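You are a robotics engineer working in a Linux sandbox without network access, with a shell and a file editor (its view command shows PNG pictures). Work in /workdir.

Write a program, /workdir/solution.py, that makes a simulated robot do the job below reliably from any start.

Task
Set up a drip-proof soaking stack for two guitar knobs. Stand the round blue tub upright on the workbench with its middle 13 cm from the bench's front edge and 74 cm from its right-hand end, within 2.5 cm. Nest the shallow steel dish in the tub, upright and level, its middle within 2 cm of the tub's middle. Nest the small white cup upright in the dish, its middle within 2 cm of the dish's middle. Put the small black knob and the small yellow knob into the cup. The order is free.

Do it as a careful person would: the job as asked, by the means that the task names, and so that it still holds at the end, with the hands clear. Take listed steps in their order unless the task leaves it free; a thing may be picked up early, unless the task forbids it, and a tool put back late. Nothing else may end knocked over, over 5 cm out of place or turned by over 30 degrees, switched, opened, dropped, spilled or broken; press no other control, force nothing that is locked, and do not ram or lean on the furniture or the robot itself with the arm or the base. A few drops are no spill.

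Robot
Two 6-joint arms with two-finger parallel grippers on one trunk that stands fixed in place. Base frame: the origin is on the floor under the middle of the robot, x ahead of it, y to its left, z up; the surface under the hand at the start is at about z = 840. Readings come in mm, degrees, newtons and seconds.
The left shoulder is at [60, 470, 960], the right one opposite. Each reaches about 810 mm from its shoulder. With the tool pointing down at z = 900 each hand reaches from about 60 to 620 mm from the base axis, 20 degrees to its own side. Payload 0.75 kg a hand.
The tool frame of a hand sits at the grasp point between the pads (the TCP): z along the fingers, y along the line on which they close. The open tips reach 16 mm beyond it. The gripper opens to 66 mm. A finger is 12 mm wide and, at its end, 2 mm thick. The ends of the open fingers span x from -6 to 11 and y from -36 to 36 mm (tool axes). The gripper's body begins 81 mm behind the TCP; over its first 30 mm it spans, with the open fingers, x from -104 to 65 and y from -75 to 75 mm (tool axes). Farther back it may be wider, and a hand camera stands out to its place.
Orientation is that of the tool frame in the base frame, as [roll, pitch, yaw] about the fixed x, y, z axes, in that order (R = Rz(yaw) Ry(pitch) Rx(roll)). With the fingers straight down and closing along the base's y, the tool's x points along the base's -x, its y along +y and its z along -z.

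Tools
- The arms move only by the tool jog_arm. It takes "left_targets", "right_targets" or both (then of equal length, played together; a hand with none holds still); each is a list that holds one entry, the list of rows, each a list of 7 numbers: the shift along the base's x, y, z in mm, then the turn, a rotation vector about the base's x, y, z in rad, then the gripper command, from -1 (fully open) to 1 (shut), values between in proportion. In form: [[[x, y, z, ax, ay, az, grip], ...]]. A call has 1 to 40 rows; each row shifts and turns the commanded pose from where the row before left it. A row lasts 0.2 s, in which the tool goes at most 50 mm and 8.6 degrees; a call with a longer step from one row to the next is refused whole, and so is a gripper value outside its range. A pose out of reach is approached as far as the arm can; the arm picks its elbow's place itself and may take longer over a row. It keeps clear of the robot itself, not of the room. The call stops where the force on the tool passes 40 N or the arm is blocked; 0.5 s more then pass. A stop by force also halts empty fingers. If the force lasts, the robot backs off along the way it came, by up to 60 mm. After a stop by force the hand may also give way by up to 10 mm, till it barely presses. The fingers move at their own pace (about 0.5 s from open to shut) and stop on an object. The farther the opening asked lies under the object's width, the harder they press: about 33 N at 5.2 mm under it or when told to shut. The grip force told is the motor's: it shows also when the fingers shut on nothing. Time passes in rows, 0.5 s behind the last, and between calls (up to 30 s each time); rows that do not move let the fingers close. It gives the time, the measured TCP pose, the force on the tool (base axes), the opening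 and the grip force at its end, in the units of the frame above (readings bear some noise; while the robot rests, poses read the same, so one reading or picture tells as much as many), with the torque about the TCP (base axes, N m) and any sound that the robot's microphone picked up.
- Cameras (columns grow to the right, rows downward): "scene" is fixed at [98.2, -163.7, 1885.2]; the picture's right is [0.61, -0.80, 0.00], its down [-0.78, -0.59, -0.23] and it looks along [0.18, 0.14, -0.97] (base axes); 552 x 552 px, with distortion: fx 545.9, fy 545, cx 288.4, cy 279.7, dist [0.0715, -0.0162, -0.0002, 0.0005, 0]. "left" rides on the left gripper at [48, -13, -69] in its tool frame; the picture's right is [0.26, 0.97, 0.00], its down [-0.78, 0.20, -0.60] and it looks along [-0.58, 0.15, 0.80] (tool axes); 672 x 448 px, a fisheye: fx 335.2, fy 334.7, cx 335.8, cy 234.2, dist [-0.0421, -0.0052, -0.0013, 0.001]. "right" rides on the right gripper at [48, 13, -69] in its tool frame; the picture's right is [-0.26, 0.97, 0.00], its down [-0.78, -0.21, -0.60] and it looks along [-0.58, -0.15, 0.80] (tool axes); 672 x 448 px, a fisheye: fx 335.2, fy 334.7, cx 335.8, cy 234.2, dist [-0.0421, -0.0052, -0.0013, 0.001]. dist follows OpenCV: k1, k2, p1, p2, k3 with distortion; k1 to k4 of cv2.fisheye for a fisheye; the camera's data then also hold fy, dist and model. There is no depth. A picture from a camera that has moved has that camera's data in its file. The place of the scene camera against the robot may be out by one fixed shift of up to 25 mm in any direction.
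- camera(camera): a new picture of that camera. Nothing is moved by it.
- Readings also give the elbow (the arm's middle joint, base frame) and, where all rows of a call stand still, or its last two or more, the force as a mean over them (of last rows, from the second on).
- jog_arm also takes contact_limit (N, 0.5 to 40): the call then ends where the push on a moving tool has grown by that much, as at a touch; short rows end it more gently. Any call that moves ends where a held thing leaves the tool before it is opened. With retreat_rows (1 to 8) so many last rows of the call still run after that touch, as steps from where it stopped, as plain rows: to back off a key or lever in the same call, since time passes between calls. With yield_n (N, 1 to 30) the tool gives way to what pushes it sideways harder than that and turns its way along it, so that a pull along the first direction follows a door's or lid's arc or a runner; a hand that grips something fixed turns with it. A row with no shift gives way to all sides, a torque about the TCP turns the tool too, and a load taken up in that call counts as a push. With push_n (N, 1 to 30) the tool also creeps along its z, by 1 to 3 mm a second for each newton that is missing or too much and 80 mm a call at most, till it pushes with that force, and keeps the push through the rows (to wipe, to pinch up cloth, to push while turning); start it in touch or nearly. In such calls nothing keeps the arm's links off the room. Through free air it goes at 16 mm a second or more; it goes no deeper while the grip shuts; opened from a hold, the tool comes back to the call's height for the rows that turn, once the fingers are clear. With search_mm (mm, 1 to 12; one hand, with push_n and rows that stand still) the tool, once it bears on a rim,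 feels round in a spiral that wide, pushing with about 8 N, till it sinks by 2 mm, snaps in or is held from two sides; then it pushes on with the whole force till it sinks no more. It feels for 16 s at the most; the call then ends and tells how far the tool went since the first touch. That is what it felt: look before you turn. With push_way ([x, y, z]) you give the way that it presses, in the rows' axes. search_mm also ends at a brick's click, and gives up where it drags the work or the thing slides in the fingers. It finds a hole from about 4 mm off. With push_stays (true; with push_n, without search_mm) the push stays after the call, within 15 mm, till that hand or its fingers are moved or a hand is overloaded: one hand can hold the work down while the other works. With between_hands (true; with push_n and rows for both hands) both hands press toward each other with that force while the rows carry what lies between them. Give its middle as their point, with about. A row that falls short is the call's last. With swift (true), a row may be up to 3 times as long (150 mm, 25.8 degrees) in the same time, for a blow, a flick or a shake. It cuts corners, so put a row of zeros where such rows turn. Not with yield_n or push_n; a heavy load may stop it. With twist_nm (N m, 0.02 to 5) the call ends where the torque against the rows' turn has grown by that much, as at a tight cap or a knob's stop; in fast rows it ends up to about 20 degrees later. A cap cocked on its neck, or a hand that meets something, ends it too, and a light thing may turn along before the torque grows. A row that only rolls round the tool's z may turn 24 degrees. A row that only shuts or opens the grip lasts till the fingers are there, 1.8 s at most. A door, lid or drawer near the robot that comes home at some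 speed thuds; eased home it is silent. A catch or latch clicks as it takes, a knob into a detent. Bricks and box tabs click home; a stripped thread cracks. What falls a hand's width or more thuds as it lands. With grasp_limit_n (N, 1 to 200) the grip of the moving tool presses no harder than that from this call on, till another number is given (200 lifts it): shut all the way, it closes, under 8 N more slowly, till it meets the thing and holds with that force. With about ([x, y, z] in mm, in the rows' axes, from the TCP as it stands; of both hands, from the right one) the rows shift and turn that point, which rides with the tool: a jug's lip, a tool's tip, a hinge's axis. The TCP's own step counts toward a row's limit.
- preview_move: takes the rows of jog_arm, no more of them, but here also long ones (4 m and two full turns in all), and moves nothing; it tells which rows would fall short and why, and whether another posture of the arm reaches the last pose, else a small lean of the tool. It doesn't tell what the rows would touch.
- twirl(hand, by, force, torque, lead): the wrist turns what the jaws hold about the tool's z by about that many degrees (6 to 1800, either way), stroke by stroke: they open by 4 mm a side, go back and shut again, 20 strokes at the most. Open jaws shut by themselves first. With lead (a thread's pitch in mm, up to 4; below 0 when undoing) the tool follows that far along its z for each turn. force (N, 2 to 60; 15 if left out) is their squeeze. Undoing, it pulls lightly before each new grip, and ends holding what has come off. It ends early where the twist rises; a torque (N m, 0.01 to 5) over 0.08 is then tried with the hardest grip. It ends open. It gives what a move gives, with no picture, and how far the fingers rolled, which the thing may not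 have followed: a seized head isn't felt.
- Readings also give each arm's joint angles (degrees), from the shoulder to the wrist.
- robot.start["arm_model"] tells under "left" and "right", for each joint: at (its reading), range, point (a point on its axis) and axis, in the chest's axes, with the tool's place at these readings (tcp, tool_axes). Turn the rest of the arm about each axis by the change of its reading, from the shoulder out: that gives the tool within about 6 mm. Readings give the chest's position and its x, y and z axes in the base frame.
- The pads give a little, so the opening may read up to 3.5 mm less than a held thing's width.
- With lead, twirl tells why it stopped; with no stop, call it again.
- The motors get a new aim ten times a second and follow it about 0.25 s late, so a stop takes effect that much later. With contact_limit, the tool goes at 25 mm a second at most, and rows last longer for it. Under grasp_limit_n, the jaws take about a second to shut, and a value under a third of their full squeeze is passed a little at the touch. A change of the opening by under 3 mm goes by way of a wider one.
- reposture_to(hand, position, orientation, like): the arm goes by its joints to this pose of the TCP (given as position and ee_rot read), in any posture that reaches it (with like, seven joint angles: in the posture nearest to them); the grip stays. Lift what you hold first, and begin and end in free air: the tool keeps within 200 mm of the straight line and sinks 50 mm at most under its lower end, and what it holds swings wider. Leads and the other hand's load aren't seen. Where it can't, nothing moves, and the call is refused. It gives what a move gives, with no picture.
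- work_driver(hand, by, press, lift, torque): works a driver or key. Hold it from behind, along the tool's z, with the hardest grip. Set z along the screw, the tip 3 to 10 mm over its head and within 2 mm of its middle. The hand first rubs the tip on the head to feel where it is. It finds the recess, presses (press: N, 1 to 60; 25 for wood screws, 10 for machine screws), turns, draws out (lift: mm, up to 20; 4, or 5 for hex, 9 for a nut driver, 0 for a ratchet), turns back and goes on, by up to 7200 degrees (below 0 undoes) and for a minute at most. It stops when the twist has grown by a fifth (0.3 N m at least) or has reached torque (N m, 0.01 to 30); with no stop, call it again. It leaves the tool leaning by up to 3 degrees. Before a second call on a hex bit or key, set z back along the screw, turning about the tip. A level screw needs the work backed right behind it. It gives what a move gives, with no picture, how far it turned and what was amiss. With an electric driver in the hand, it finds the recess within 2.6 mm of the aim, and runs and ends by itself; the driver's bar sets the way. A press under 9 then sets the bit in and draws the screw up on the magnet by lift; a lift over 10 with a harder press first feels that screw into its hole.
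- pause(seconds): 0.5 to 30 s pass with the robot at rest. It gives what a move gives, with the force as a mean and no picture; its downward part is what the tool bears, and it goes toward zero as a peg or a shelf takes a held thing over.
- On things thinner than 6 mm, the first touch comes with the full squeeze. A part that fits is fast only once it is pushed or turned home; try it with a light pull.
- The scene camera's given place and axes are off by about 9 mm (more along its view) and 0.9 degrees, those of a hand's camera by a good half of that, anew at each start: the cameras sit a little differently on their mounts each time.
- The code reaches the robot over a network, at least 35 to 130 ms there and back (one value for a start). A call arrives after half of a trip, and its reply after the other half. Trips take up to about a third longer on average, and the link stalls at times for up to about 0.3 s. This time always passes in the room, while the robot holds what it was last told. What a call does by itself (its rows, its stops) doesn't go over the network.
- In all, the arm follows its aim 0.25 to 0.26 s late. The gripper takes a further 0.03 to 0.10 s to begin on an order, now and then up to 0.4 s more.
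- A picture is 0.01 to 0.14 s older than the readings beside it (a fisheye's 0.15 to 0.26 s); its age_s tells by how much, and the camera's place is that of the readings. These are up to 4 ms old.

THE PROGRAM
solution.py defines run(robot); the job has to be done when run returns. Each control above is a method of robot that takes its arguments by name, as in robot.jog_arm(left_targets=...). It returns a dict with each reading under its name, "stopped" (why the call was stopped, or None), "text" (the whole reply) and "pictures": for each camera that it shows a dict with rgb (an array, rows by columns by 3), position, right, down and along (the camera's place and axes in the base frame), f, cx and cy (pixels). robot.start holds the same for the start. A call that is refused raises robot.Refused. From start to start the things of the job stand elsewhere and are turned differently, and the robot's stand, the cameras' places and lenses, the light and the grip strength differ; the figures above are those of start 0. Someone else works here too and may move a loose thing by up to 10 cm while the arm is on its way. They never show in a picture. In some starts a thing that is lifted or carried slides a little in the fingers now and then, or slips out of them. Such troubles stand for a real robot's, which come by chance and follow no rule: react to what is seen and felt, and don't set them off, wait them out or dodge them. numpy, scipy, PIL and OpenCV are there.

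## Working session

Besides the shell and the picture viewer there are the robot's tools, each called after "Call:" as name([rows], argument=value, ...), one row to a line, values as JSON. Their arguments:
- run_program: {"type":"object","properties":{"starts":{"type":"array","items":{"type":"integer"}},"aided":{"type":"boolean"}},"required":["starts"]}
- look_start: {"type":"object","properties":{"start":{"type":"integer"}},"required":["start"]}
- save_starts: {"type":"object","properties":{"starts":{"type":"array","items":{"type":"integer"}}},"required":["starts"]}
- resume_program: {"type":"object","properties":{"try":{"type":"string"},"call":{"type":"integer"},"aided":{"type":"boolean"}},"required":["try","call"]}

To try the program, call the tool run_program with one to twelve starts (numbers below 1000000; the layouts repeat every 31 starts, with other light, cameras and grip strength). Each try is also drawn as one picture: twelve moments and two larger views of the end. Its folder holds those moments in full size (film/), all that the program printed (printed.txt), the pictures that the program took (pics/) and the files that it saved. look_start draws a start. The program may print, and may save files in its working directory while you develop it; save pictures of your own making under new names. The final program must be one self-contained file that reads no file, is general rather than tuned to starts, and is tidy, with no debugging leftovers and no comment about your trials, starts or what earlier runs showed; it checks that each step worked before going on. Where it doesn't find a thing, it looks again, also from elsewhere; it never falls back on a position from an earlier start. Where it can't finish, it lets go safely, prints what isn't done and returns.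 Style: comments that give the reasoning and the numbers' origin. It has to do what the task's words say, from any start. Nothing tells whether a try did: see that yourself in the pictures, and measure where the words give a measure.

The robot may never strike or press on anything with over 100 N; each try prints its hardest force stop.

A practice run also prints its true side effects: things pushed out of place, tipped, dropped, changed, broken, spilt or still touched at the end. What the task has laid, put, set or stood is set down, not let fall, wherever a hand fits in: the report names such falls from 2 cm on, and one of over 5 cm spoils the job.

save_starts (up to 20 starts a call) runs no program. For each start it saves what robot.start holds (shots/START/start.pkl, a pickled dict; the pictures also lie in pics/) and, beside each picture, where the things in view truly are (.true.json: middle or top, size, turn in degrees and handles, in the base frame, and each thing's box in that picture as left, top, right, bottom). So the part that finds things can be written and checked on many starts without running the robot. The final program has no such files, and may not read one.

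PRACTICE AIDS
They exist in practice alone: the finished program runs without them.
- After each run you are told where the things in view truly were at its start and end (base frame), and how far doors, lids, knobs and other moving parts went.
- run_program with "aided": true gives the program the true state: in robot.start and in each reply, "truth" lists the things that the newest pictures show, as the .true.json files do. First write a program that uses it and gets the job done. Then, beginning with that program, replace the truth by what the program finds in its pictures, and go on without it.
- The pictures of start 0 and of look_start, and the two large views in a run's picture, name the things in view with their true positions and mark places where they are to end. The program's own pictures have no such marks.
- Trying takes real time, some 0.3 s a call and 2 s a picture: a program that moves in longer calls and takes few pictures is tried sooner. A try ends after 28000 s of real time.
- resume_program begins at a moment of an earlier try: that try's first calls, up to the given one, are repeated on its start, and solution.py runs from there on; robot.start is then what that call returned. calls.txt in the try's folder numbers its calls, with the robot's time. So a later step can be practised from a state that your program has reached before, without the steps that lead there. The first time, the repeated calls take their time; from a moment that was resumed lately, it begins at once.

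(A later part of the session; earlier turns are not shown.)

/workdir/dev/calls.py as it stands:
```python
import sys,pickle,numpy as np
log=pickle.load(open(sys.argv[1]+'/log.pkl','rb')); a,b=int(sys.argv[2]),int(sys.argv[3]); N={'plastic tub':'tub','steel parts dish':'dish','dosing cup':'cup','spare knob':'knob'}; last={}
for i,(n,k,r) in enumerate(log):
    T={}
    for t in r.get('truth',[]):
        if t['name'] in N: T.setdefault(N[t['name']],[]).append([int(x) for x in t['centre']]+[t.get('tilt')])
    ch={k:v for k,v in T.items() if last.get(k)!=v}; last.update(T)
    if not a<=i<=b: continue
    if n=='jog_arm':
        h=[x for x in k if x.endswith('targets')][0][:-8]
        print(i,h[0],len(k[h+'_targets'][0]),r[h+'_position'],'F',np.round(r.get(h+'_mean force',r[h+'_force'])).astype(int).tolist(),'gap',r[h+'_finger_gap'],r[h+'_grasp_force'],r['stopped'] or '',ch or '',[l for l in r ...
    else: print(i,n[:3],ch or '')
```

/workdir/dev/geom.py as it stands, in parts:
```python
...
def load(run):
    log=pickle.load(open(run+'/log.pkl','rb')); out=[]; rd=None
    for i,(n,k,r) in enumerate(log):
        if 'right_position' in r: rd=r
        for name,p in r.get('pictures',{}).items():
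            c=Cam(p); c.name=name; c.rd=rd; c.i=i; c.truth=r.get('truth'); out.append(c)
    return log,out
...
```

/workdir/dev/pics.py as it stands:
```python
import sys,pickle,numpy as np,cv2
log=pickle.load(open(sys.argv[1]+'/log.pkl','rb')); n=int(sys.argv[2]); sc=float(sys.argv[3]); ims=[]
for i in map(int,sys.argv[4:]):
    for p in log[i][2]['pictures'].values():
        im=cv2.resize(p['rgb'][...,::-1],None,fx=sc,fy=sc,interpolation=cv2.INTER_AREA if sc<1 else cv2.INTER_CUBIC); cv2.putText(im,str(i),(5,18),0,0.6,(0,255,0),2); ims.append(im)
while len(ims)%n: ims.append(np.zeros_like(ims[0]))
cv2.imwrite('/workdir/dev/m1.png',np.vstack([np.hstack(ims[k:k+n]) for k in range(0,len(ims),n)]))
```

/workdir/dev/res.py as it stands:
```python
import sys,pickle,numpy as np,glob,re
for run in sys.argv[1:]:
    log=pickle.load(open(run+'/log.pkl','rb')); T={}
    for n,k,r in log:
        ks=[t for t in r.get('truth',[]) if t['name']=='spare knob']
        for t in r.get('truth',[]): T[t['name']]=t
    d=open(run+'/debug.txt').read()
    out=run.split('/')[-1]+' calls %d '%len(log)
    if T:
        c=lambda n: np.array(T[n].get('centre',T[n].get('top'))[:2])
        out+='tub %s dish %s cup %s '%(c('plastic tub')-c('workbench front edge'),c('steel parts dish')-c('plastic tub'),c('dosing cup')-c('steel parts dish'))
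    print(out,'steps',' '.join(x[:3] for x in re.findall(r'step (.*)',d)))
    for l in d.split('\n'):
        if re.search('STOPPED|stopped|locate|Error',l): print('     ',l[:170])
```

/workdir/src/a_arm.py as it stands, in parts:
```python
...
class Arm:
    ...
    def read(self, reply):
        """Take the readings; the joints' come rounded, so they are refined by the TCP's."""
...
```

Call:
run_program(starts=[2,10,3,4,6,7,9,12,13,14], aided=true)

```text
start 2: the program ran to its end; ended at 323 s after 132 calls; force stops 0; side effects: none; picture: runs/010_start2/film.png
truly, at the start (base frame, mm): plastic tub middle [362.0, 387.0, 875.0], turned -84.0 degrees; workbench front edge top [375.0, 30.0, 840.0], turned -90.0 degrees; steel parts dish middle [443.0, -177.0, 852.0], turned -123.0 degrees; floor tub top [362.0, 387.0, 844.0], turned -84.0 degrees; dosing cup middle [279.0, -256.0, 868.0], turned 79.0 degrees; parts dish top [443.0, -177.0, 844.0], turned -123.0 degrees; spare knob middle [416.0, -302.0, 846.0], turned 157.0 degrees; spare knob middle [310.0, -362.0, 846.0], turned -157.0 degrees; spare fretboard middle [570.0, -210.0, 843.0], turned -88.0 degrees; felt polishing pad middle [610.0, 150.0, 863.0], turned -90.0 degrees; polish tin middle [590.0, 230.0, 850.0], turned -90.0 degrees
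truly, at the end (base frame, mm): plastic tub middle [378.0, 29.0, 875.0], turned -119.0 degrees; workbench front edge top [375.0, 30.0, 840.0], turned -90.0 degrees; steel parts dish middle [379.0, 27.0, 856.0], turned -108.0 degrees; floor tub top [378.0, 29.0, 844.0], turned -119.0 degrees; dosing cup middle [381.0, 29.0, 876.0], turned 92.0 degrees; parts dish top [379.0, 27.0, 848.0], turned -108.0 degrees; spare knob middle [380.0, 29.0, 871.0], turned -173.0 degrees; masking tape scrap middle [570.0, 505.0, 841.0]; pliers middle [572.0, -550.0, 848.0], turned -100.0 degrees; cross screwdriver middle [570.0, 350.0, 852.0], turned -86.0 degrees; wire clipping middle [624.0, 420.0, 841.0], turned -70.0 degrees; wire clipping middle [619.0, 374.0, 841.0], turned -115.0 degrees; fret file middle [638.0, -380.0, 845.0], turned -86.0 degrees; wire clipping middle [624.0, 321.0, 841.0], turned 70.0 degrees; polish tin middle [590.0, 230.0, 850.0], turned -90.0 degrees; spare fretboard middle [570.0, -210.0, 843.0], turned -88.0 degrees
truly, parts that move: ground wire turns from 0 (shut) to 12 (open) degrees: 3.9 at the start, 3.9 to 3.9 on the way, 3.9 at the end; top tool cabinet drawer slides from 0 (shut) to 365 (open) mm: 0 at the start, 0 to 0 on the way, 0 at the end; second tool cabinet drawer slides from 0 (shut) to 365 (open) mm: 0 at the start, 0 to 0 on the way, 0 at the end
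cpu 59 s

start 10: the program ran to its end; ended at 1198 s after 449 calls; force stops 5, the hardest at 49 N; side effects: none; picture: runs/010_start10/film.png
truly, at the start (base frame, mm): plastic tub middle [385.0, 196.0, 875.0], turned 179.0 degrees; workbench front edge top [325.0, -20.0, 840.0], turned -90.0 degrees; steel parts dish middle [408.0, -200.0, 852.0], turned -168.0 degrees; floor tub top [385.0, 196.0, 844.0], turned 179.0 degrees; dosing cup middle [271.0, -318.0, 868.0], turned -109.0 degrees; parts dish top [408.0, -200.0, 844.0], turned -168.0 degrees; spare knob middle [445.0, -372.0, 846.0], turned 15.0 degrees; spare knob middle [248.0, -410.0, 846.0], turned -30.0 degrees; masking tape scrap middle [520.0, 455.0, 841.0]; cross screwdriver middle [520.0, 300.0, 852.0], turned -86.0 degrees; spare fretboard middle [520.0, -260.0, 843.0], turned -88.0 degrees; masking tape scrap middle [595.0, 445.0, 841.0]
truly, at the end (base frame, mm): plastic tub middle [325.0, -22.0, 875.0], turned 157.0 degrees; workbench front edge top [325.0, -20.0, 840.0], turned -90.0 degrees; steel parts dish middle [321.0, -19.0, 856.0], turned -132.0 degrees; floor tub top [325.0, -22.0, 844.0], turned 157.0 degrees; dosing cup middle [308.0, -30.0, 881.0], turned -10.0 degrees; parts dish top [321.0, -19.0, 848.0], turned -132.0 degrees; spare knob middle [306.0, 2.0, 854.0], turned -147.0 degrees; spare knob middle [332.0, 10.0, 859.0], turned -27.0 degrees; masking tape scrap middle [520.0, 455.0, 841.0]; pliers middle [522.0, -600.0, 848.0], turned -100.0 degrees; cross screwdriver middle [520.0, 300.0, 852.0], turned -86.0 degrees; fret file middle [588.0, -430.0, 845.0], turned -86.0 degrees; masking tape scrap middle [595.0, 445.0, 841.0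]; spare fretboard middle [520.0, -260.0, 843.0], turned -88.0 degrees; ground wire middle [647.0, 314.0, 886.0], turned to 3.9 degrees (shut 0.0, open 12.0); wiring jig middle [640.0, 315.0, 860.0], turned -90.0 degrees
truly, parts that move: cleaner start button slides from 0 (shut) to 2 (open) mm: -0 at the start, -0 to -0 on the way, -0 at the end; ground wire turns from 0 (shut) to 12 (open) degrees: 3.9 at the start, 3.9 to 3.9 on the way, 3.9 at the end
the yellow knob has been moved
the yellow knob was not found
the yellow knob was not found
the right hand was stopped: stopped in row 5 (right hand): the force on the tool passed its limit at 40 N (the readings are from after the stop); the commanded pose is now the measured one
the dish has been moved
the dish slipped out of the fingers
the right hand was stopped: stopped in row 3 (right hand): the force on the tool passed its limit at 47 N (the readings are from after the stop); the commanded pose is now the measured one
the right hand was stopped: stopped in row 3 (right hand): the force on the tool passed its limit at 45 N (the readings are from after the stop); the commanded pose is now the measured one
the right hand was stopped: stopped in row 3 (right hand): the force on the tool passed its limit at 47 N (the readings are from after the stop); the commanded pose is now the measured one
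the right hand was stopped: stopped in row 4 (right hand): the force on the tool passed its limit at 49 N (the readings are from after the stop); the commanded pose is now the measured one
the cup is not where it was
the black knob is not where it was
the black knob was not found
the black knob is not where it was
the black knob was not found
not done: the black knob was not seen in its place
not done: the yellow knob was not seen in its place
not done: the cup was not seen in its place
cpu 181 s

start 3: the program ran to its end; ended at 397 s after 161 calls; force stops 0; side effects: none; picture: runs/010_start3/film.png
truly, at the start (base frame, mm): plastic tub middle [300.0, 260.0, 875.0], turned 86.0 degrees; workbench front edge top [325.0, -20.0, 840.0], turned -90.0 degrees; steel parts dish middle [356.0, -241.0, 852.0], turned -90.0 degrees; floor tub top [300.0, 260.0, 844.0], turned 86.0 degrees; dosing cup middle [245.0, -253.0, 868.0], turned -91.0 degrees; parts dish top [356.0, -241.0, 844.0], turned -90.0 degrees; spare knob middle [454.0, -309.0, 846.0], turned -94.0 degrees; spare knob middle [248.0, -420.0, 846.0], turned 71.0 degrees; masking tape scrap middle [520.0, 455.0, 841.0]; cross screwdriver middle [520.0, 300.0, 852.0], turned -86.0 degrees; spare fretboard middle [520.0, -260.0, 843.0], turned -88.0 degrees; masking tape scrap middle [595.0, 445.0, 841.0]; wiring jig middle [640.0, 315.0, 860.0], turned -90.0 degrees; fret file middle [588.0, -430.0, 845.0], turned -86.0 degrees; job card middle [635.0, -240.0, 840.0]; polish tin middle [540.0, 180.0, 850.0], turned -90.0 degrees
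truly, at the end (base frame, mm): plastic tub middle [324.0, -28.0, 875.0], turned 64.0 degrees; workbench front edge top [325.0, -20.0, 840.0], turned -90.0 degrees; steel parts dish middle [318.0, -31.0, 856.0], turned -85.0 degrees; floor tub top [324.0, -28.0, 844.0], turned 64.0 degrees; dosing cup middle [319.0, -31.0, 876.0], turned 3.0 degrees; parts dish top [318.0, -31.0, 848.0], turned -85.0 degrees; masking tape scrap middle [520.0, 455.0, 841.0]; pliers middle [522.0, -600.0, 848.0], turned -100.0 degrees; cross screwdriver middle [520.0, 300.0, 852.0], turned -86.0 degrees; masking tape scrap middle [595.0, 445.0, 841.0]; fret file middle [588.0, -430.0, 845.0], turned -86.0 degrees; spare fretboard middle [520.0, -260.0, 843.0], turned -88.0 degrees; ground wire middle [647.0, 314.0, 886.0], turned to 3.9 degrees (shut 0.0, open 12.0); wiring jig middle [640.0, 315.0, 860.0], turned -90.0 degrees; rubber stamp middle [670.0, -370.0, 879.0], turned -90.0 degrees; polish tin middle [540.0, 180.0, 850.0], turned -90.0 degrees
truly, parts that move: ground wire turns from 0 (shut) to 12 (open) degrees: 3.9 at the start, 3.9 to 3.9 on the way, 3.9 at the end; cleaner start button slides from 0 (shut) to 2 (open) mm: -0 at the start, -0 to -0 on the way, -0 at the end
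the black knob slipped out of the fingers
the cup is not where it was
cpu 71 s

start 4: the program ran to its end; ended at 331 s after 132 calls; force stops 0; side effects: none; picture: runs/010_start4/film.png
truly, at the start (base frame, mm): plastic tub middle [366.0, 292.0, 875.0], turned 82.0 degrees; workbench front edge top [325.0, -20.0, 840.0], turned -90.0 degrees; steel parts dish middle [354.0, -240.0, 852.0], turned 91.0 degrees; floor tub top [366.0, 292.0, 844.0], turned 82.0 degrees; dosing cup middle [260.0, -178.0, 868.0], turned 178.0 degrees; parts dish top [354.0, -240.0, 844.0], turned 91.0 degrees; spare knob middle [282.0, -429.0, 846.0], turned -37.0 degrees; spare knob middle [274.0, -254.0, 846.0], turned -92.0 degrees; spare fretboard middle [520.0, -260.0, 843.0], turned -88.0 degrees; felt polishing pad middle [560.0, 100.0, 863.0], turned -90.0 degrees; fret file middle [588.0, -430.0, 845.0], turned -86.0 degrees; polish tin middle [540.0, 180.0, 850.0], turned -90.0 degrees; job card middle [635.0, -240.0, 840.0]; string winder middle [602.0, -79.0, 848.0], turned -65.0 degrees; fret brush middle [615.0, 10.0, 857.0], turned -20.0 degrees; used potentiometer middle [602.0, 133.0, 854.0], turned -60.0 degrees
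truly, at the end (base frame, mm): plastic tub middle [324.0, -26.0, 875.0], turned 54.0 degrees; workbench front edge top [325.0, -20.0, 840.0], turned -90.0 degrees; steel parts dish middle [325.0, -27.0, 856.0], turned 112.0 degrees; floor tub top [324.0, -26.0, 844.0], turned 54.0 degrees; dosing cup middle [325.0, -28.0, 876.0], turned 176.0 degrees; parts dish top [325.0, -27.0, 848.0], turned 112.0 degrees; masking tape scrap middle [520.0, 455.0, 841.0]; pliers middle [522.0, -600.0, 848.0], turned -100.0 degrees; cross screwdriver middle [520.0, 300.0, 852.0], turned -86.0 degrees; fret file middle [588.0, -430.0, 845.0], turned -86.0 degrees; wire clipping middle [569.0, 324.0, 841.0], turned -115.0 degrees; spare fretboard middle [520.0, -260.0, 843.0], turned -88.0 degrees; wire clipping middle [574.0, 271.0, 841.0], turned 70.0 degrees; ground wire middle [647.0, 314.0, 886.0], turned to 3.9 degrees (shut 0.0, open 12.0); wiring jig middle [640.0, 315.0, 860.0], turned -90.0 degrees; rubber stamp middle [670.0, -370.0, 879.0], turned -90.0 degrees
truly, parts that move: ground wire turns from 0 (shut) to 12 (open) degrees: 3.9 at the start, 3.9 to 3.9 on the way, 3.9 at the end
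cpu 60 s

start 6: the program ran to its end; ended at 860 s after 299 calls; force stops 0; side effects: none; picture: runs/010_start6/film.png
truly, at the start (base frame, mm): plastic tub middle [375.0, 376.0, 875.0], turned 82.0 degrees; workbench front edge top [375.0, 30.0, 840.0], turned -90.0 degrees; steel parts dish middle [444.0, -180.0, 852.0], turned 76.0 degrees; floor tub top [375.0, 376.0, 844.0], turned 82.0 degrees; dosing cup middle [291.0, -127.0, 868.0], turned -123.0 degrees; parts dish top [444.0, -180.0, 844.0], turned 76.0 degrees; spare knob middle [390.0, -331.0, 846.0], turned -46.0 degrees; spare knob middle [334.0, -315.0, 846.0], turned 100.0 degrees; spare fretboard middle [570.0, -210.0, 843.0], turned -88.0 degrees; felt polishing pad middle [610.0, 150.0, 863.0], turned -90.0 degrees; polish tin middle [590.0, 230.0, 850.0], turned -90.0 degrees
truly, at the end (base frame, mm): plastic tub middle [374.0, 30.0, 875.0], turned 35.0 degrees; workbench front edge top [375.0, 30.0, 840.0], turned -90.0 degrees; steel parts dish middle [447.0, -175.0, 852.0], turned 72.0 degrees; floor tub top [374.0, 30.0, 844.0], turned 35.0 degrees; dosing cup middle [433.0, -187.0, 872.0], turned -64.0 degrees; parts dish top [447.0, -175.0, 844.0], turned 72.0 degrees; spare knob middle [391.0, -333.0, 846.0], turned -46.0 degrees; spare knob middle [427.0, -189.0, 854.0], turned -170.0 degrees; masking tape scrap middle [570.0, 505.0, 841.0]; pliers middle [572.0, -550.0, 848.0], turned -100.0 degrees; cross screwdriver middle [570.0, 350.0, 852.0], turned -86.0 degrees; masking tape scrap middle [645.0, 495.0, 841.0]; fret file middle [638.0, -380.0, 845.0], turned -86.0 degrees; spare fretboard middle [570.0, -210.0, 843.0], turned -88.0 degrees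; polish tin middle [590.0, 230.0, 850.0], turned -90.0 degrees; wiring jig middle [690.0, 365.0, 860.0], turned -90.0 degrees
truly, parts that move: ground wire turns from 0 (shut) to 12 (open) degrees: 3.9 at the start, 3.9 to 3.9 on the way, 3.9 at the end
the black knob was not found
the black knob was not found
the yellow knob is not where it was
the yellow knob is not where it was
the yellow knob is not where it was
the yellow knob is not where it was
the yellow knob is not where it was
the yellow knob is not where it was
the yellow knob is not where it was
the yellow knob is not where it was
the fingers met something on the way to the dish
the fingers met something on the way to the dish
the fingers met something on the way to the dish
the fingers met something on the way to the dish
the fingers met something on the way to the dish
not done: the black knob was not seen in its place
not done: the yellow knob was not seen in its place
not done: the dish was not seen in its place
not done: the cup was not seen in its place
cpu 149 s

start 7: the program ran to its end; ended at 645 s after 239 calls; force stops 8, the hardest at 48 N; side effects: none; picture: runs/010_start7/film.png
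truly, at the start (base frame, mm): plastic tub middle [287.0, 221.0, 875.0], turned 178.0 degrees; workbench front edge top [325.0, -70.0, 840.0], turned -90.0 degrees; steel parts dish middle [385.0, -261.0, 852.0], turned 161.0 degrees; floor tub top [287.0, 221.0, 844.0], turned 178.0 degrees; dosing cup middle [232.0, -270.0, 868.0], turned -78.0 degrees; parts dish top [385.0, -261.0, 844.0], turned 161.0 degrees; spare knob middle [254.0, -495.0, 846.0], turned -158.0 degrees; spare knob middle [221.0, -448.0, 846.0], turned -94.0 degrees; masking tape scrap middle [520.0, 405.0, 841.0]; masking tape scrap middle [595.0, 395.0, 841.0]; spare fretboard middle [520.0, -310.0, 843.0], turned -88.0 degrees; cross screwdriver middle [520.0, 250.0, 852.0], turned -86.0 degrees; spring cavity cover middle [680.0, 725.0, 965.0], turned -104.0 degrees; fret file middle [588.0, -480.0, 845.0], turned -86.0 degrees; job card middle [635.0, -290.0, 840.0]
truly, at the end (base frame, mm): plastic tub middle [320.0, -76.0, 875.0], turned 155.0 degrees; workbench front edge top [325.0, -70.0, 840.0], turned -90.0 degrees; steel parts dish middle [319.0, -80.0, 856.0], turned -176.0 degrees; floor tub top [320.0, -76.0, 844.0], turned 155.0 degrees; dosing cup middle [319.0, -80.0, 876.0], turned 30.0 degrees; parts dish top [319.0, -80.0, 848.0], turned -176.0 degrees; spare knob middle [288.0, -499.0, 846.0], turned -157.0 degrees; masking tape scrap middle [520.0, 405.0, 841.0]; spare fretboard middle [520.0, -310.0, 843.0], turned -88.0 degrees; pliers middle [522.0, -650.0, 848.0], turned -100.0 degrees; fret file middle [588.0, -480.0, 845.0], turned -86.0 degrees; cross screwdriver middle [520.0, 250.0, 852.0], turned -86.0 degrees; masking tape scrap middle [595.0, 395.0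, 841.0]; rubber stamp middle [670.0, -420.0, 879.0], turned -90.0 degrees; job card middle [635.0, -290.0, 840.0]; ink pad middle [700.0, -540.0, 848.0], turned -90.0 degrees
truly, parts that move: ground wire turns from 0 (shut) to 12 (open) degrees: 3.9 at the start, 3.9 to 3.9 on the way, 3.9 at the end; top tool cabinet drawer slides from 0 (shut) to 365 (open) mm: 0 at the start, 0 to 0 on the way, 0 at the end; second tool cabinet drawer slides from 0 (shut) to 365 (open) mm: 0 at the start, 0 to 0 on the way, 0 at the end
the black knob was not found
the black knob was not found
the right hand was stopped: stopped in row 8 (right hand): the force on the tool passed its limit at 48 N (the readings are from after the stop); the commanded pose is now the measured one
the right hand was stopped: stopped in row 8 (right hand): the force on the tool passed its limit at 44 N (the readings are from after the stop); the commanded pose is now the measured one
the right hand was stopped: stopped in row 8 (right hand): the force on the tool passed its limit at 40 N (the readings are from after the stop); the commanded pose is now the measured one
the right hand was stopped: stopped in row 8 (right hand): the force on the tool passed its limit at 40 N (the readings are from after the stop); the commanded pose is now the measured one
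the right hand was stopped: stopped in row 8 (right hand): the force on the tool passed its limit at 40 N (the readings are from after the stop); the commanded pose is now the measured one
the right hand was stopped: stopped in row 8 (right hand): the force on the tool passed its limit at 46 N (the readings are from after the stop); the commanded pose is now the measured one
the yellow knob is not where it was
the right hand was stopped: stopped in row 8 (right hand): the force on the tool passed its limit at 40 N (the readings are from after the stop); the commanded pose is now the measured one
the right hand was stopped: stopped in row 3 (right hand): the force on the tool passed its limit at 40 N (the readings are from after the stop); the commanded pose is now the measured one
the fingers met something on the way to the dish
the cup is not where it was
not done: the black knob was not seen in its place
not done: the yellow knob was not seen in its place
cpu 123 s

start 9: the program ran to its end; ended at 722 s after 238 calls; force stops 8, the hardest at 53 N; side effects: dose cup tipped; spare knob on the floor; dose cup was dropped, not set down; picture: runs/010_start9/film.png
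truly, at the start (base frame, mm): plastic tub middle [362.0, 134.0, 875.0], turned 8.0 degrees; workbench front edge top [325.0, -70.0, 840.0], turned -90.0 degrees; steel parts dish middle [399.0, -281.0, 852.0], turned 178.0 degrees; floor tub top [362.0, 134.0, 844.0], turned 8.0 degrees; dosing cup middle [280.0, -286.0, 868.0], turned -12.0 degrees; parts dish top [399.0, -281.0, 844.0], turned 178.0 degrees; spare knob middle [222.0, -277.0, 846.0], turned 56.0 degrees; spare knob middle [347.0, -362.0, 846.0], turned -126.0 degrees; masking tape scrap middle [520.0, 405.0, 841.0]; spare fretboard middle [520.0, -310.0, 843.0], turned -88.0 degrees; masking tape scrap middle [595.0, 395.0, 841.0]; fret file middle [588.0, -480.0, 845.0], turned -86.0 degrees; cross screwdriver middle [520.0, 250.0, 852.0], turned -86.0 degrees; pliers middle [522.0, -650.0, 848.0], turned -100.0 degrees; rubber stamp middle [670.0, -420.0, 879.0], turned -90.0 degrees; job card middle [635.0, -290.0, 840.0]
truly, at the end (base frame, mm): plastic tub middle [330.0, -75.0, 875.0], turned -4.0 degrees; workbench front edge top [325.0, -70.0, 840.0], turned -90.0 degrees; steel parts dish middle [329.0, -76.0, 856.0], turned -177.0 degrees; floor tub top [330.0, -75.0, 844.0], turned -4.0 degrees; dosing cup middle [413.0, -575.0, 862.0], turned 66.0 degrees; parts dish top [329.0, -76.0, 848.0], turned -177.0 degrees; spare knob middle [229.0, -271.0, 846.0], turned 55.0 degrees; masking tape scrap middle [520.0, 405.0, 841.0]; spare fretboard middle [520.0, -310.0, 843.0], turned -88.0 degrees; pliers middle [522.0, -650.0, 848.0], turned -100.0 degrees; fret file middle [588.0, -480.0, 845.0], turned -86.0 degrees; cross screwdriver middle [520.0, 250.0, 852.0], turned -86.0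 degrees; masking tape scrap middle [595.0, 395.0, 841.0]; rubber stamp middle [670.0, -420.0, 879.0], turned -90.0 degrees; job card middle [635.0, -290.0, 840.0]; ink pad middle [700.0, -540.0, 848.0], turned -90.0 degrees
truly, parts that move: ground wire turns from 0 (shut) to 12 (open) degrees: 3.9 at the start, 3.9 to 3.9 on the way, 3.9 at the end; top tool cabinet drawer slides from 0 (shut) to 365 (open) mm: 0 at the start, 0 to 0 on the way, 0 at the end; second tool cabinet drawer slides from 0 (shut) to 365 (open) mm: 0 at the start, 0 to 0 on the way, 0 at the end
the black knob was not found
the black knob was not found
the right hand was stopped: stopped in row 7 (right hand): the force on the tool passed its limit at 47 N (the readings are from after the stop); the commanded pose is now the measured one
the right hand was stopped: stopped in row 7 (right hand): the force on the tool passed its limit at 50 N (the readings are from after the stop); the commanded pose is now the measured one
the right hand was stopped: stopped in row 7 (right hand): the force on the tool passed its limit at 50 N (the readings are from after the stop); the commanded pose is now the measured one
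the right hand was stopped: stopped in row 7 (right hand): the force on the tool passed its limit at 49 N (the readings are from after the stop); the commanded pose is now the measured one
the right hand was stopped: stopped in row 7 (right hand): the force on the tool passed its limit at 53 N (the readings are from after the stop); the commanded pose is now the measured one
the right hand was stopped: stopped in row 7 (right hand): the force on the tool passed its limit at 49 N (the readings are from after the stop); the commanded pose is now the measured one
the right hand was stopped: stopped in row 7 (right hand): the force on the tool passed its limit at 47 N (the readings are from after the stop); the commanded pose is now the measured one
the right hand was stopped: stopped in row 7 (right hand): the force on the tool passed its limit at 48 N (the readings are from after the stop); the commanded pose is now the measured one
the fingers met something on the way to the tub
the cup is not where it was
the cup was not found
the cup was not found
not done: the black knob was not seen in its place
not done: the yellow knob was not seen in its place
not done: the cup was not seen in its place
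cpu 140 s

start 12: the program ran to its end; ended at 684 s after 245 calls; force stops 3, the hardest at 42 N; side effects: dose cup was dropped, not set down; dosing cup was let fall 15 cm into its place; picture: runs/010_start12/film.png
truly, at the start (base frame, mm): plastic tub middle [346.0, 245.0, 875.0], turned -166.0 degrees; workbench front edge top [325.0, -20.0, 840.0], turned -90.0 degrees; steel parts dish middle [390.0, -229.0, 852.0], turned 122.0 degrees; floor tub top [346.0, 245.0, 844.0], turned -166.0 degrees; dosing cup middle [276.0, -228.0, 868.0], turned 100.0 degrees; parts dish top [390.0, -229.0, 844.0], turned 122.0 degrees; spare knob middle [350.0, -419.0, 846.0], turned -140.0 degrees; spare knob middle [237.0, -323.0, 846.0], turned 168.0 degrees; masking tape scrap middle [520.0, 455.0, 841.0]; cross screwdriver middle [520.0, 300.0, 852.0], turned -86.0 degrees; masking tape scrap middle [595.0, 445.0, 841.0]; spare fretboard middle [520.0, -260.0, 843.0], turned -88.0 degrees; ground wire middle [647.0, 314.0, 886.0], turned to 3.9 degrees (shut 0.0, open 12.0); wiring jig middle [640.0, 315.0, 860.0], turned -90.0 degrees; fret file middle [588.0, -430.0, 845.0], turned -86.0 degrees; polish tin middle [540.0, 180.0, 850.0], turned -90.0 degrees
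truly, at the end (base frame, mm): plastic tub middle [330.0, -18.0, 875.0], turned -178.0 degrees; workbench front edge top [325.0, -20.0, 840.0], turned -90.0 degrees; steel parts dish middle [394.0, -231.0, 852.0], turned 114.0 degrees; floor tub top [330.0, -18.0, 844.0], turned -178.0 degrees; dosing cup middle [312.0, -75.0, 872.0], turned 96.0 degrees; parts dish top [394.0, -231.0, 844.0], turned 114.0 degrees; spare knob middle [376.0, -414.0, 846.0], turned -140.0 degrees; spare knob middle [310.0, -72.0, 854.0], turned -79.0 degrees; spare fretboard middle [520.0, -260.0, 843.0], turned -88.0 degrees; masking tape scrap middle [520.0, 455.0, 841.0]; job card middle [635.0, -240.0, 840.0]; fret file middle [588.0, -430.0, 845.0], turned -86.0 degrees; string winder middle [602.0, -79.0, 848.0], turned -65.0 degrees; cross screwdriver middle [520.0, 300.0, 852.0], turned -86.0 degrees; rubber stamp middle [670.0, -370.0, 879.0], turned -90.0 degrees; masking tape scrap middle [595.0, 445.0, 841.0]
truly, parts that move: ground wire turns from 0 (shut) to 12 (open) degrees: 3.9 at the start, 3.9 to 3.9 on the way, 3.9 at the end
the black knob was not found
the black knob was not found
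the yellow knob is not where it was
the yellow knob is not where it was
the right hand was stopped: stopped in row 8 (right hand): the force on the tool passed its limit at 40 N (the readings are from after the stop); the commanded pose is now the measured one
the right hand was stopped: stopped in row 8 (right hand): the force on the tool passed its limit at 41 N (the readings are from after the stop); the commanded pose is now the measured one
the right hand was stopped: stopped in row 8 (right hand): the force on the tool passed its limit at 42 N (the readings are from after the stop); the commanded pose is now the measured one
the yellow knob is not where it was
the yellow knob is not where it was
the yellow knob is not where it was
something lies under the tub
something lies under the tub
something lies under the tub
the right hand was stopped: stopped in row 7 (right hand): the held thing left the tool; the commanded pose is now the measured one
~~~~~~~~~~~~~^^
  File "solution.py", line 1315, in work
    if not self.step():
           ~~~~~~~~~^^
  File "solution.py", line 1300, in step
    self.mend(ready[0])
    ~~~~~~~~~^^^^^^^^^^
  File "solution.py", line 1281, in mend
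    return self.stand(self.cup, self.free_place(self.cup))
                                ~~~~~~~~~~~~~~~^^^^^^^^^^
  File "solution.py", line 1225, in free_place
    room = np.minimum(room, 2 * self.FROM_FRONT + 30 - (places[:, 0] - self.corner.values[0]))
                                ^^^^^^^^^^^^^^^
AttributeError: 'Job' object has no attribute 'FROM_FRONT'

cpu 131 s

start 13: the program ran to its end; ended at 736 s after 249 calls; force stops 10, the hardest at 58 N; side effects: dose cup is still touched; picture: runs/010_start13/film.png
truly, at the start (base frame, mm): plastic tub middle [315.0, 261.0, 875.0], turned 176.0 degrees; workbench front edge top [325.0, 30.0, 840.0], turned -90.0 degrees; steel parts dish middle [384.0, -154.0, 852.0], turned 95.0 degrees; floor tub top [315.0, 261.0, 844.0], turned 176.0 degrees; dosing cup middle [246.0, -290.0, 868.0], turned 105.0 degrees; parts dish top [384.0, -154.0, 844.0], turned 95.0 degrees; spare knob middle [225.0, -375.0, 846.0], turned 90.0 degrees; spare knob middle [320.0, -239.0, 846.0], turned 122.0 degrees; felt polishing pad middle [560.0, 150.0, 863.0], turned -90.0 degrees; string winder middle [602.0, -29.0, 848.0], turned -65.0 degrees; polish tin middle [540.0, 230.0, 850.0], turned -90.0 degrees; fret brush middle [615.0, 60.0, 857.0], turned -20.0 degrees; spare fretboard middle [520.0, -210.0, 843.0], turned -88.0 degrees; used potentiometer middle [602.0, 183.0, 854.0], turned -60.0 degrees; fret file middle [588.0, -380.0, 845.0], turned -86.0 degrees; used potentiometer middle [666.0, 112.0, 854.0], turned 20.0 degrees
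truly, at the end (base frame, mm): plastic tub middle [327.0, 30.0, 875.0], turned 159.0 degrees; workbench front edge top [325.0, 30.0, 840.0], turned -90.0 degrees; steel parts dish middle [375.0, -146.0, 852.0], turned 109.0 degrees; floor tub top [327.0, 30.0, 844.0], turned 159.0 degrees; dosing cup middle [317.0, -470.0, 1051.0], turned 42.0 degrees; parts dish top [375.0, -146.0, 844.0], turned 109.0 degrees; spare knob middle [235.0, -370.0, 846.0], turned 92.0 degrees; spare knob middle [321.0, -469.0, 1033.0], turned 60.0 degrees; masking tape scrap middle [520.0, 505.0, 841.0]; pliers middle [522.0, -550.0, 848.0], turned -100.0 degrees; cross screwdriver middle [520.0, 350.0, 852.0], turned -86.0 degrees; wire clipping middle [569.0, 374.0, 841.0], turned -115.0 degrees; masking tape scrap middle [595.0, 495.0, 841.0]; fret file middle [588.0, -380.0, 845.0], turned -86.0 degrees; ground wire middle [647.0, 364.0, 886.0], turned to 3.9 degrees (shut 0.0, open 12.0); spare fretboard middle [520.0, -210.0, 843.0], turned -88.0 degrees
truly, parts that move: ground wire turns from 0 (shut) to 12 (open) degrees: 3.9 at the start, 3.9 to 3.9 on the way, 3.9 at the end
the black knob was not found
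the black knob was not found
the right hand was stopped: stopped in row 8 (right hand): the force on the tool passed its limit at 48 N (the readings are from after the stop); the commanded pose is now the measured one
the right hand was stopped: stopped in row 7 (right hand): the force on the tool passed its limit at 56 N (the readings are from after the stop); the commanded pose is now the measured one
the right hand was stopped: stopped in row 7 (right hand): the force on the tool passed its limit at 52 N (the readings are from after the stop); the commanded pose is now the measured one
the right hand was stopped: stopped in row 8 (right hand): the force on the tool passed its limit at 50 N (the readings are from after the stop); the commanded pose is now the measured one
the right hand was stopped: stopped in row 7 (right hand): the force on the tool passed its limit at 57 N (the readings are from after the stop); the commanded pose is now the measured one
the right hand was stopped: stopped in row 7 (right hand): the force on the tool passed its limit at 58 N (the readings are from after the stop); the commanded pose is now the measured one
the right hand was stopped: stopped in row 7 (right hand): the force on the tool passed its limit at 49 N (the readings are from after the stop); the commanded pose is now the measured one
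the right hand was stopped: stopped in row 7 (right hand): the force on the tool passed its limit at 42 N (the readings are from after the stop); the commanded pose is now the measured one
the right hand was stopped: stopped in row 5 (right hand): the force on the tool passed its limit at 40 N (the readings are from after the stop); the commanded pose is now the measured one
the right hand was stopped: stopped in row 6 (right hand): the force on the tool passed its limit at 42 N (the readings are from after the stop); the commanded pose is now the measured one
the dish is not where it was
the dish is not where it was
the dish is not where it was
the dish is not where it was
the dish is not where it was
the dish is not where it was
not done: the black knob was not seen in its place
not done: the yellow knob was not seen in its place
not done: the dish was not seen in its place
not done: the cup was not seen in its place
cpu 142 s

start 14: the program ran to its end; ended at 797 s after 275 calls; force stops 0; side effects: dose cup tipped; dose cup was dropped, not set down; picture: runs/010_start14/film.png
truly, at the start (base frame, mm): plastic tub middle [351.0, 281.0, 875.0], turned 171.0 degrees; workbench front edge top [375.0, -20.0, 840.0], turned -90.0 degrees; steel parts dish middle [454.0, -267.0, 852.0], turned 90.0 degrees; floor tub top [351.0, 281.0, 844.0], turned 171.0 degrees; dosing cup middle [334.0, -244.0, 868.0], turned 112.0 degrees; parts dish top [454.0, -267.0, 844.0], turned 90.0 degrees; spare knob middle [371.0, -400.0, 846.0], turned -113.0 degrees; spare knob middle [336.0, -343.0, 846.0], turned 91.0 degrees; masking tape scrap middle [570.0, 455.0, 841.0]; cross screwdriver middle [570.0, 300.0, 852.0], turned -86.0 degrees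; masking tape scrap middle [645.0, 445.0, 841.0]; spare fretboard middle [570.0, -260.0, 843.0], turned -88.0 degrees; fret file middle [638.0, -430.0, 845.0], turned -86.0 degrees; wiring jig middle [690.0, 315.0, 860.0], turned -90.0 degrees; pliers middle [572.0, -600.0, 848.0], turned -100.0 degrees; polish tin middle [590.0, 180.0, 850.0], turned -90.0 degrees
truly, at the end (base frame, mm): plastic tub middle [370.0, -27.0, 875.0], turned 136.0 degrees; workbench front edge top [375.0, -20.0, 840.0], turned -90.0 degrees; steel parts dish middle [369.0, -28.0, 856.0], turned 119.0 degrees; floor tub top [370.0, -27.0, 844.0], turned 136.0 degrees; dosing cup middle [298.0, -435.0, 862.0], turned 63.0 degrees; parts dish top [369.0, -28.0, 848.0], turned 119.0 degrees; spare knob middle [447.0, -428.0, 846.0], turned -51.0 degrees; spare knob middle [288.0, -434.0, 852.0], turned 158.0 degrees; masking tape scrap middle [570.0, 455.0, 841.0]; pliers middle [572.0, -600.0, 848.0], turned -100.0 degrees; cross screwdriver middle [570.0, 300.0, 852.0], turned -86.0 degrees; fret file middle [638.0, -430.0, 845.0], turned -86.0 degrees; spare fretboard middle [570.0, -260.0, 843.0], turned -88.0 degrees; masking tape scrap middle [645.0, 445.0, 841.0]
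truly, parts that move: ground wire turns from 0 (shut) to 12 (open) degrees: 3.9 at the start, 3.9 to 3.9 on the way, 3.9 at the end; top tool cabinet drawer slides from 0 (shut) to 365 (open) mm: 0 at the start, 0 to 0 on the way, 0 at the end; second tool cabinet drawer slides from 0 (shut) to 365 (open) mm: 0 at the start, 0 to 0 on the way, 0 at the end; cleaner start button slides from 0 (shut) to 2 (open) mm: -0 at the start, -0 to -0 on the way, -0 at the end
the black knob was not found
the black knob was not found
the yellow knob is not where it was
the yellow knob is not where it was
the cup is not where it was
the cup was not found
the cup was not found
not done: the black knob was not seen in its place
not done: the yellow knob was not seen in its place
not done: the cup was not seen in its place
cpu 138 s
```

```bash
cd /workdir; for s in 6 7 9 12 13 14; do echo == $s; grep -E "survey|step|in cup|locate|pick|put|gap" runs/010_start$s/debug.txt | head -9 | cut -c1-260; done
```

```text
== 6
 21 survey [376.3  24.2 840. ] [('tub', (array([374.9, 373.3]), 'lll')), ('dis', (array([ 443.4, -183.1]), 'rrrrl')), ('cup', (array([ 290.7, -129.8]), 'rrrl')), ('bla', (array([ 333.9, -317.1]), 'rrr')), ('yel', (array([ 388.7, -333.3]), 'rrr'))]
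 21 step black knob
 29 pick black knob miss [-0.1  0.3 -0.3]
 30 gap 21.0
 39 put black knob miss [0.8 0.6 1.1]
 44 locate black knob [ 291.  -129.3  840. ]
 74 locate black knob [ 291.  -129.3  840. ]
104 step yellow knob
108 locate yellow knob [ 388.5 -332.3  840. ]
== 7
 20 survey [327.2 -73.3 840. ] [('tub', (array([287.7, 224.3]), 'lll')), ('dis', (array([ 386. , -262.5]), 'rrrrr')), ('cup', (array([ 232.4, -271. ]), 'rrrrr')), ('bla', (array([ 222.6, -448.1]), 'rrrr')), ('yel', (array([ 255.2, -493.4]), 'rr'))]
 20 step black knob
 26 pick black knob miss [-0.9 -0.1  0. ]
 27 gap 20.8
 34 put black knob miss [-0.3 -0.5 -0.6]
 39 locate black knob [ 232.5 -270.9  840. ]
 69 locate black knob [ 232.5 -270.9  840. ]
 99 step yellow knob
102 step yellow knob
== 9
 20 survey [324.4 -72.1 840. ] [('tub', (array([359.9, 135. ]), 'lll')), ('dis', (array([ 398.7, -280.8]), 'rrrrr')), ('cup', (array([ 279.7, -286.1]), 'rrrr')), ('bla', (array([ 346.6, -361.8]), 'rrr')), ('yel', (array([ 223.6, -276.2]), 'r'))]
 20 step black knob
 25 pick black knob miss [-1.  -0.7 -0.3]
 26 gap 20.9
 34 put black knob miss [0.9 1.  0.2]
 39 locate black knob [ 280.  -285.9  840. ]
 69 locate black knob [ 280.  -285.9  840. ]
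 99 step yellow knob
102 step yellow knob
== 12
 20 survey [323.9 -25.4 840. ] [('tub', (array([343.6, 240.2]), 'll')), ('dis', (array([ 388.5, -231.1]), 'rrrrl')), ('cup', (array([ 274. , -229.8]), 'rrrrr')), ('bla', (array([ 236.2, -325.5]), 'rrr')), ('yel', (array([ 348.4, -420.8]), 'rrrr'))]
 20 step black knob
 26 pick black knob miss [-0.3 -0.2 -0.1]
 27 gap 20.6
 34 put black knob miss [-0.9 -0.8 -0.6]
 39 locate black knob [ 274.  -229.7  840. ]
 69 locate black knob [ 274.  -229.7  840. ]
 82    in cup black knob 7 area 245.5 of 515.5
 99 step yellow knob
== 13
 21 survey [325.8  27.6 840. ] [('tub', (array([315.2, 261.4]), 'lll')), ('dis', (array([ 383.6, -152.9]), 'rrrl')), ('cup', (array([ 245.3, -288.7]), 'rrrr')), ('bla', (array([ 319.5, -237.8]), 'rrrr')), ('yel', (array([ 226.2, -372.8]), 'rrr'))]
 21 step black knob
 27 pick black knob miss [-0.2 -0.2  0.1]
 28 gap 20.8
 35 put black knob miss [-0.2 -0.2 -0.2]
 40 locate black knob [ 245.2 -288.3  840. ]
 70 locate black knob [ 245.2 -288.3  840. ]
100 step yellow knob
103 step yellow knob
== 14
 20 survey [375.9 -20.  840. ] [('tub', (array([351. , 283.8]), 'llll')), ('dis', (array([ 452.2, -267.6]), 'rrrrr')), ('cup', (array([ 332.7, -243.8]), 'rrrr')), ('bla', (array([ 334.1, -342.6]), 'rrrr')), ('yel', (array([ 367.9, -399.3]), 'rrrr'))]
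 20 step black knob
 26 pick black knob miss [-0.2 -0.2 -1.4]
 27 gap 20.7
 35 put black knob miss [-0.2 -0.8 -0.7]
 40 locate black knob [ 332.8 -243.4  840. ]
 70 locate black knob [ 332.8 -243.4  840. ]
100 step yellow knob
104 locate yellow knob [ 368.4 -398.9  840. ]
```

```bash
cd /workdir/dev && sed -n '/^ 34 put/,/^ 41/p' ../runs/010_start7/debug.txt | cut -c1-200; python calls.py ../runs/010_start7 30 41; python pics.py ../runs/010_start7 3 0.8 31 39 41; cp m1.png m2.png; python pics.py ../runs/010_start14 3 0.8 32 40 42; python -c "
import cv2,numpy as np
cv2.imwrite('m1.png',np.vstack([cv2.imread('m2.png'),cv2.imread('m1.png')]))"
```

```text
 34 put black knob miss [-0.3 -0.5 -0.6]
 39   see dish [ 385.9 -262.3  840. ] [0.77, 0.79, 0.39, 1.0]
 39 locate black knob [ 232.5 -270.9  840. ]
 41 reject cup [ 244.2 -282.2  895. ] [0.48, 0.57, 0.9, 0.97]
30 r 16 [277.6, -286.9, 963.3] F [-9, -8, -4] gap 20.8 13.5  {'knob': [[254, -495, 846, 0], [277, -287, 949, 1]]} 
31 cam 
32 r 6 [233.5, -268.9, 951.8] F [10, 10, 1] gap 20.8 13.4  {'knob': [[254, -495, 846, 0], [232, -268, 938, 0]]} 
33 r 7 [232.5, -271.0, 924.3] F [0, 0, 7] gap 20.8 14.0  {'knob': [[254, -495, 846, 0], [232, -270, 910, 0]]} 
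34 r 9 [232.7, -270.8, 898.4] F [1, 0, 7] gap 20.8 13.9  {'knob': [[254, -495, 846, 0], [232, -270, 884, 1]]} 
35 r 3 [232.7, -270.9, 897.9] F [2, 1, 9] gap 25.0 0.1  {'knob': [[254, -495, 846, 0], [231, -270, 850, 0]]} 
36 r 7 [233.6, -269.6, 928.2] F [1, 2, -10] gap 25.2 0.1  {'cup': [[233, -269, 898, 0]], 'knob': [[254, -495, 846, 0], [232, -269, 881, 0]]} 
37 r 5 [233.6, -269.1, 959.5] F [3, 1, -10] gap 25.2 0.1  {'cup': [[233, -268, 929, 0]], 'knob': [[254, -495, 846, 0], [232, -269, 912, 0]]} 
38 r 7 [265.6, -251.0, 984.1] F [-9, -8, -4] gap 25.8 0.1  {'cup': [[261, -255, 955, 11]], 'knob': [[254, -495, 846, 0], [258, -258, 938, 11]]} 
39 cam 
40 r 6 [236.6, -280.7, 1034.5] F [4, 3, -6] gap 25.2 0.2  {'cup': [[232, -285, 1005, 12]], 'knob': [[254, -495, 846, 0], [229, -288, 989, 12]]} 
41 cam 
```

```bash
cd /workdir/dev && python - <<'E'
import pickle,glob,re,numpy as np
for run in sorted(glob.glob('../runs/0[01][09]_*')):
    try: log=pickle.load(open(run+'/log.pkl','rb'))
    except Exception: continue
    d=open(run+'/debug.txt').read(); out=[]
    for i,name in re.findall(r'(\d+) put (\w+) knob',d):
        i=int(i); tr=lambda j,n:[t['centre'] for t in log[j][2].get('truth',[]) if t['name']==n]
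        kz=max(c[2] for c in tr(i,'spare knob')); cz=[c[2] for c in tr(i+3,'dosing cup')]
        out.append('%s z%d gap %.1f cup %s'%(name[0],kz,log[i+1][2]['right_finger_gap'],cz))
    print(run[8:],out)
E
cd ..; python dev/res.py runs/010_start10 runs/010_start3 | cut -c1-150; grep -vE "see|reject" runs/010_start10/debug.txt | sed -n 2,22p | cut -c1-200
```

```text
009_start0 ['b z888 gap 25.0 cup [868.0]', 'y z887 gap 23.6 cup [868.0]']
009_start10 ['b z887 gap 24.2 cup [868.0]', 'y z886 gap 25.2 cup [868.0]']
009_start11 ['b z884 gap 26.4 cup [868.0]', 'y z888 gap 25.6 cup [868.0]']
009_start2 ['b z886 gap 26.1 cup [868.0]', 'y z886 gap 25.6 cup [868.0]']
009_start5 ['b z886 gap 25.9 cup [868.0]', 'y z887 gap 25.0 cup [868.0]']
009_start8 ['b z886 gap 23.8 cup [868.0]', 'y z886 gap 25.2 cup [868.0]']
010_start10 ['b z885 gap 25.0 cup [868.0]', 'y z885 gap 24.9 cup [929.0]']
010_start12 ['b z885 gap 24.3 cup [929.0]']
010_start13 ['b z885 gap 25.9 cup [928.0]']
010_start14 ['b z886 gap 25.0 cup [929.0]', 'y z852 gap 25.9 cup [862.0]']
010_start2 ['b z885 gap 25.7 cup [868.0]', 'y z886 gap 24.7 cup [868.0]']
010_start3 ['b z885 gap 24.6 cup [868.0]', 'y z887 gap 25.1 cup [930.0]']
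010_start4 ['b z889 gap 21.3 cup [868.0]', 'y z884 gap 24.5 cup [868.0]']
010_start6 ['b z885 gap 24.9 cup [928.0]']
010_start7 ['b z884 gap 25.0 cup [929.0]']
010_start9 ['b z886 gap 24.8 cup [928.0]']
010_start10 calls 450 tub [ 0. -2.] dish [-4.  3.] cup [-13. -11.]  steps bla yel yel tub dis dis dis dis dis dis dis dis cup cup bla bla tub cup cup 
       41 STOPPED the yellow knob has been moved
       61 locate yellow knob [ 265.3 -312.2  840. ]
       91 STOPPED the yellow knob was not found
       91 locate yellow knob [ 265.3 -312.2  840. ]
      121 STOPPED the yellow knob was not found
      146 [stopped: stopped in row 5 (right hand): the force on the tool passed its limit at 40 N (the readings are from after the stop); the commande
      146 STOPPED the right hand was stopped: stopped in row 5 (right hand): the force on the tool passed its limit at 40 N (the readings are from aft
      151 STOPPED the dish has been moved
      163 STOPPED the dish slipped out of the fingers
      166 locate dish [ 387.3 -221.7  840. ]
      174 [stopped: stopped in row 3 (right hand): the force on the tool passed its limit at 47 N (the readings are from after the stop); the commande
      174 STOPPED the right hand was stopped: stopped in row 3 (right hand): the force on the tool passed its limit at 47 N (the readings are from aft
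      182 [stopped: stopped in row 3 (right hand): the force on the tool passed its limit at 45 N (the readings are from after the stop); the commande
      182 STOPPED the right hand was stopped: stopped in row 3 (right hand): the force on the tool passed its limit at 45 N (the readings are from aft
      189 [stopped: stopped in row 3 (right hand): the force on the tool passed its limit at 47 N (the readings are from after the stop); the commande
      189 STOPPED the right hand was stopped: stopped in row 3 (right hand): the force on the tool passed its limit at 47 N (the readings are from aft
      196 [stopped: stopped in row 4 (right hand): the force on the tool passed its limit at 49 N (the readings are from after the stop); the commande
      196 STOPPED the right hand was stopped: stopped in row 4 (right hand): the force on the tool passed its limit at 49 N (the readings are from aft
      224 STOPPED the cup is not where it was
      225 locate cup [ 263.4 -315.3  840. ]
      277 locate black knob [297.9 -30.7 840. ]
      282 STOPPED the black knob is not where it was
      282 locate black knob [326.1  19.4 840. ]
      313 STOPPED the black knob was not found
      313 locate black knob [326.1  19.4 840. ]
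      325 STOPPED the black knob is not where it was
      326 locate black knob [325.7  18.3 840. ]
      357 STOPPED the black knob was not found
010_start3 calls 162 tub [-1. -8.] dish [-6. -3.] cup [1. 0.]  steps bla bla yel tub dis cup cup
       28 STOPPED the black knob slipped out of the fingers
       31 locate black knob [ 250.  -421.6  840. ]
       75 locate yellow knob [ 244.7 -254.1  840. ]
      126 STOPPED the cup is not where it was
      127 locate cup [ 264.8 -264.1  840. ]
 20 step black knob
 20 plan black knob [(22.5, 'right', 20), (19.9, 'right', 80), (18.3, 'right', 80)]
 25 pick black knob miss [ 0.3 -0.2  0.1]
 26 gap 20.6
 33 put black knob miss [ 0.4 -0.4 -0.2]
 38    in cup black knob 16 area 366.0 of 1253.25
 38 step yellow knob
 38 plan yellow knob [(22.5, 'right', 16), (21.5, 'right', 16), (20.0, 'right', 16)]
 41   new spot yellow knob was [ 437.2 -365.4  840. ]
 41 STOPPED the yellow knob has been moved
 42 step yellow knob
 42 plan yellow knob [(22.5, 'right', 8), (21.5, 'right', 8), (20.0, 'right', 8)]
 48 pick yellow knob miss [-0.3 -0.2 -0.8]
 49 gap 20.8
 56 put yellow knob miss [-0.6 -0.7  0.1]
 61 locate yellow knob [ 265.3 -312.2  840. ]
 65   new spot cup was [ 265.3 -312.2  840. ]
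 65    in cup yellow knob 2 area 34.0 of 879.25
 68   new spot cup was [ 238.  -310.3  840. ]
 68    in cup yellow knob 0 area 0.0 of 848.0
 78   new spot cup was [ 262.8 -316.2  840. ]
```

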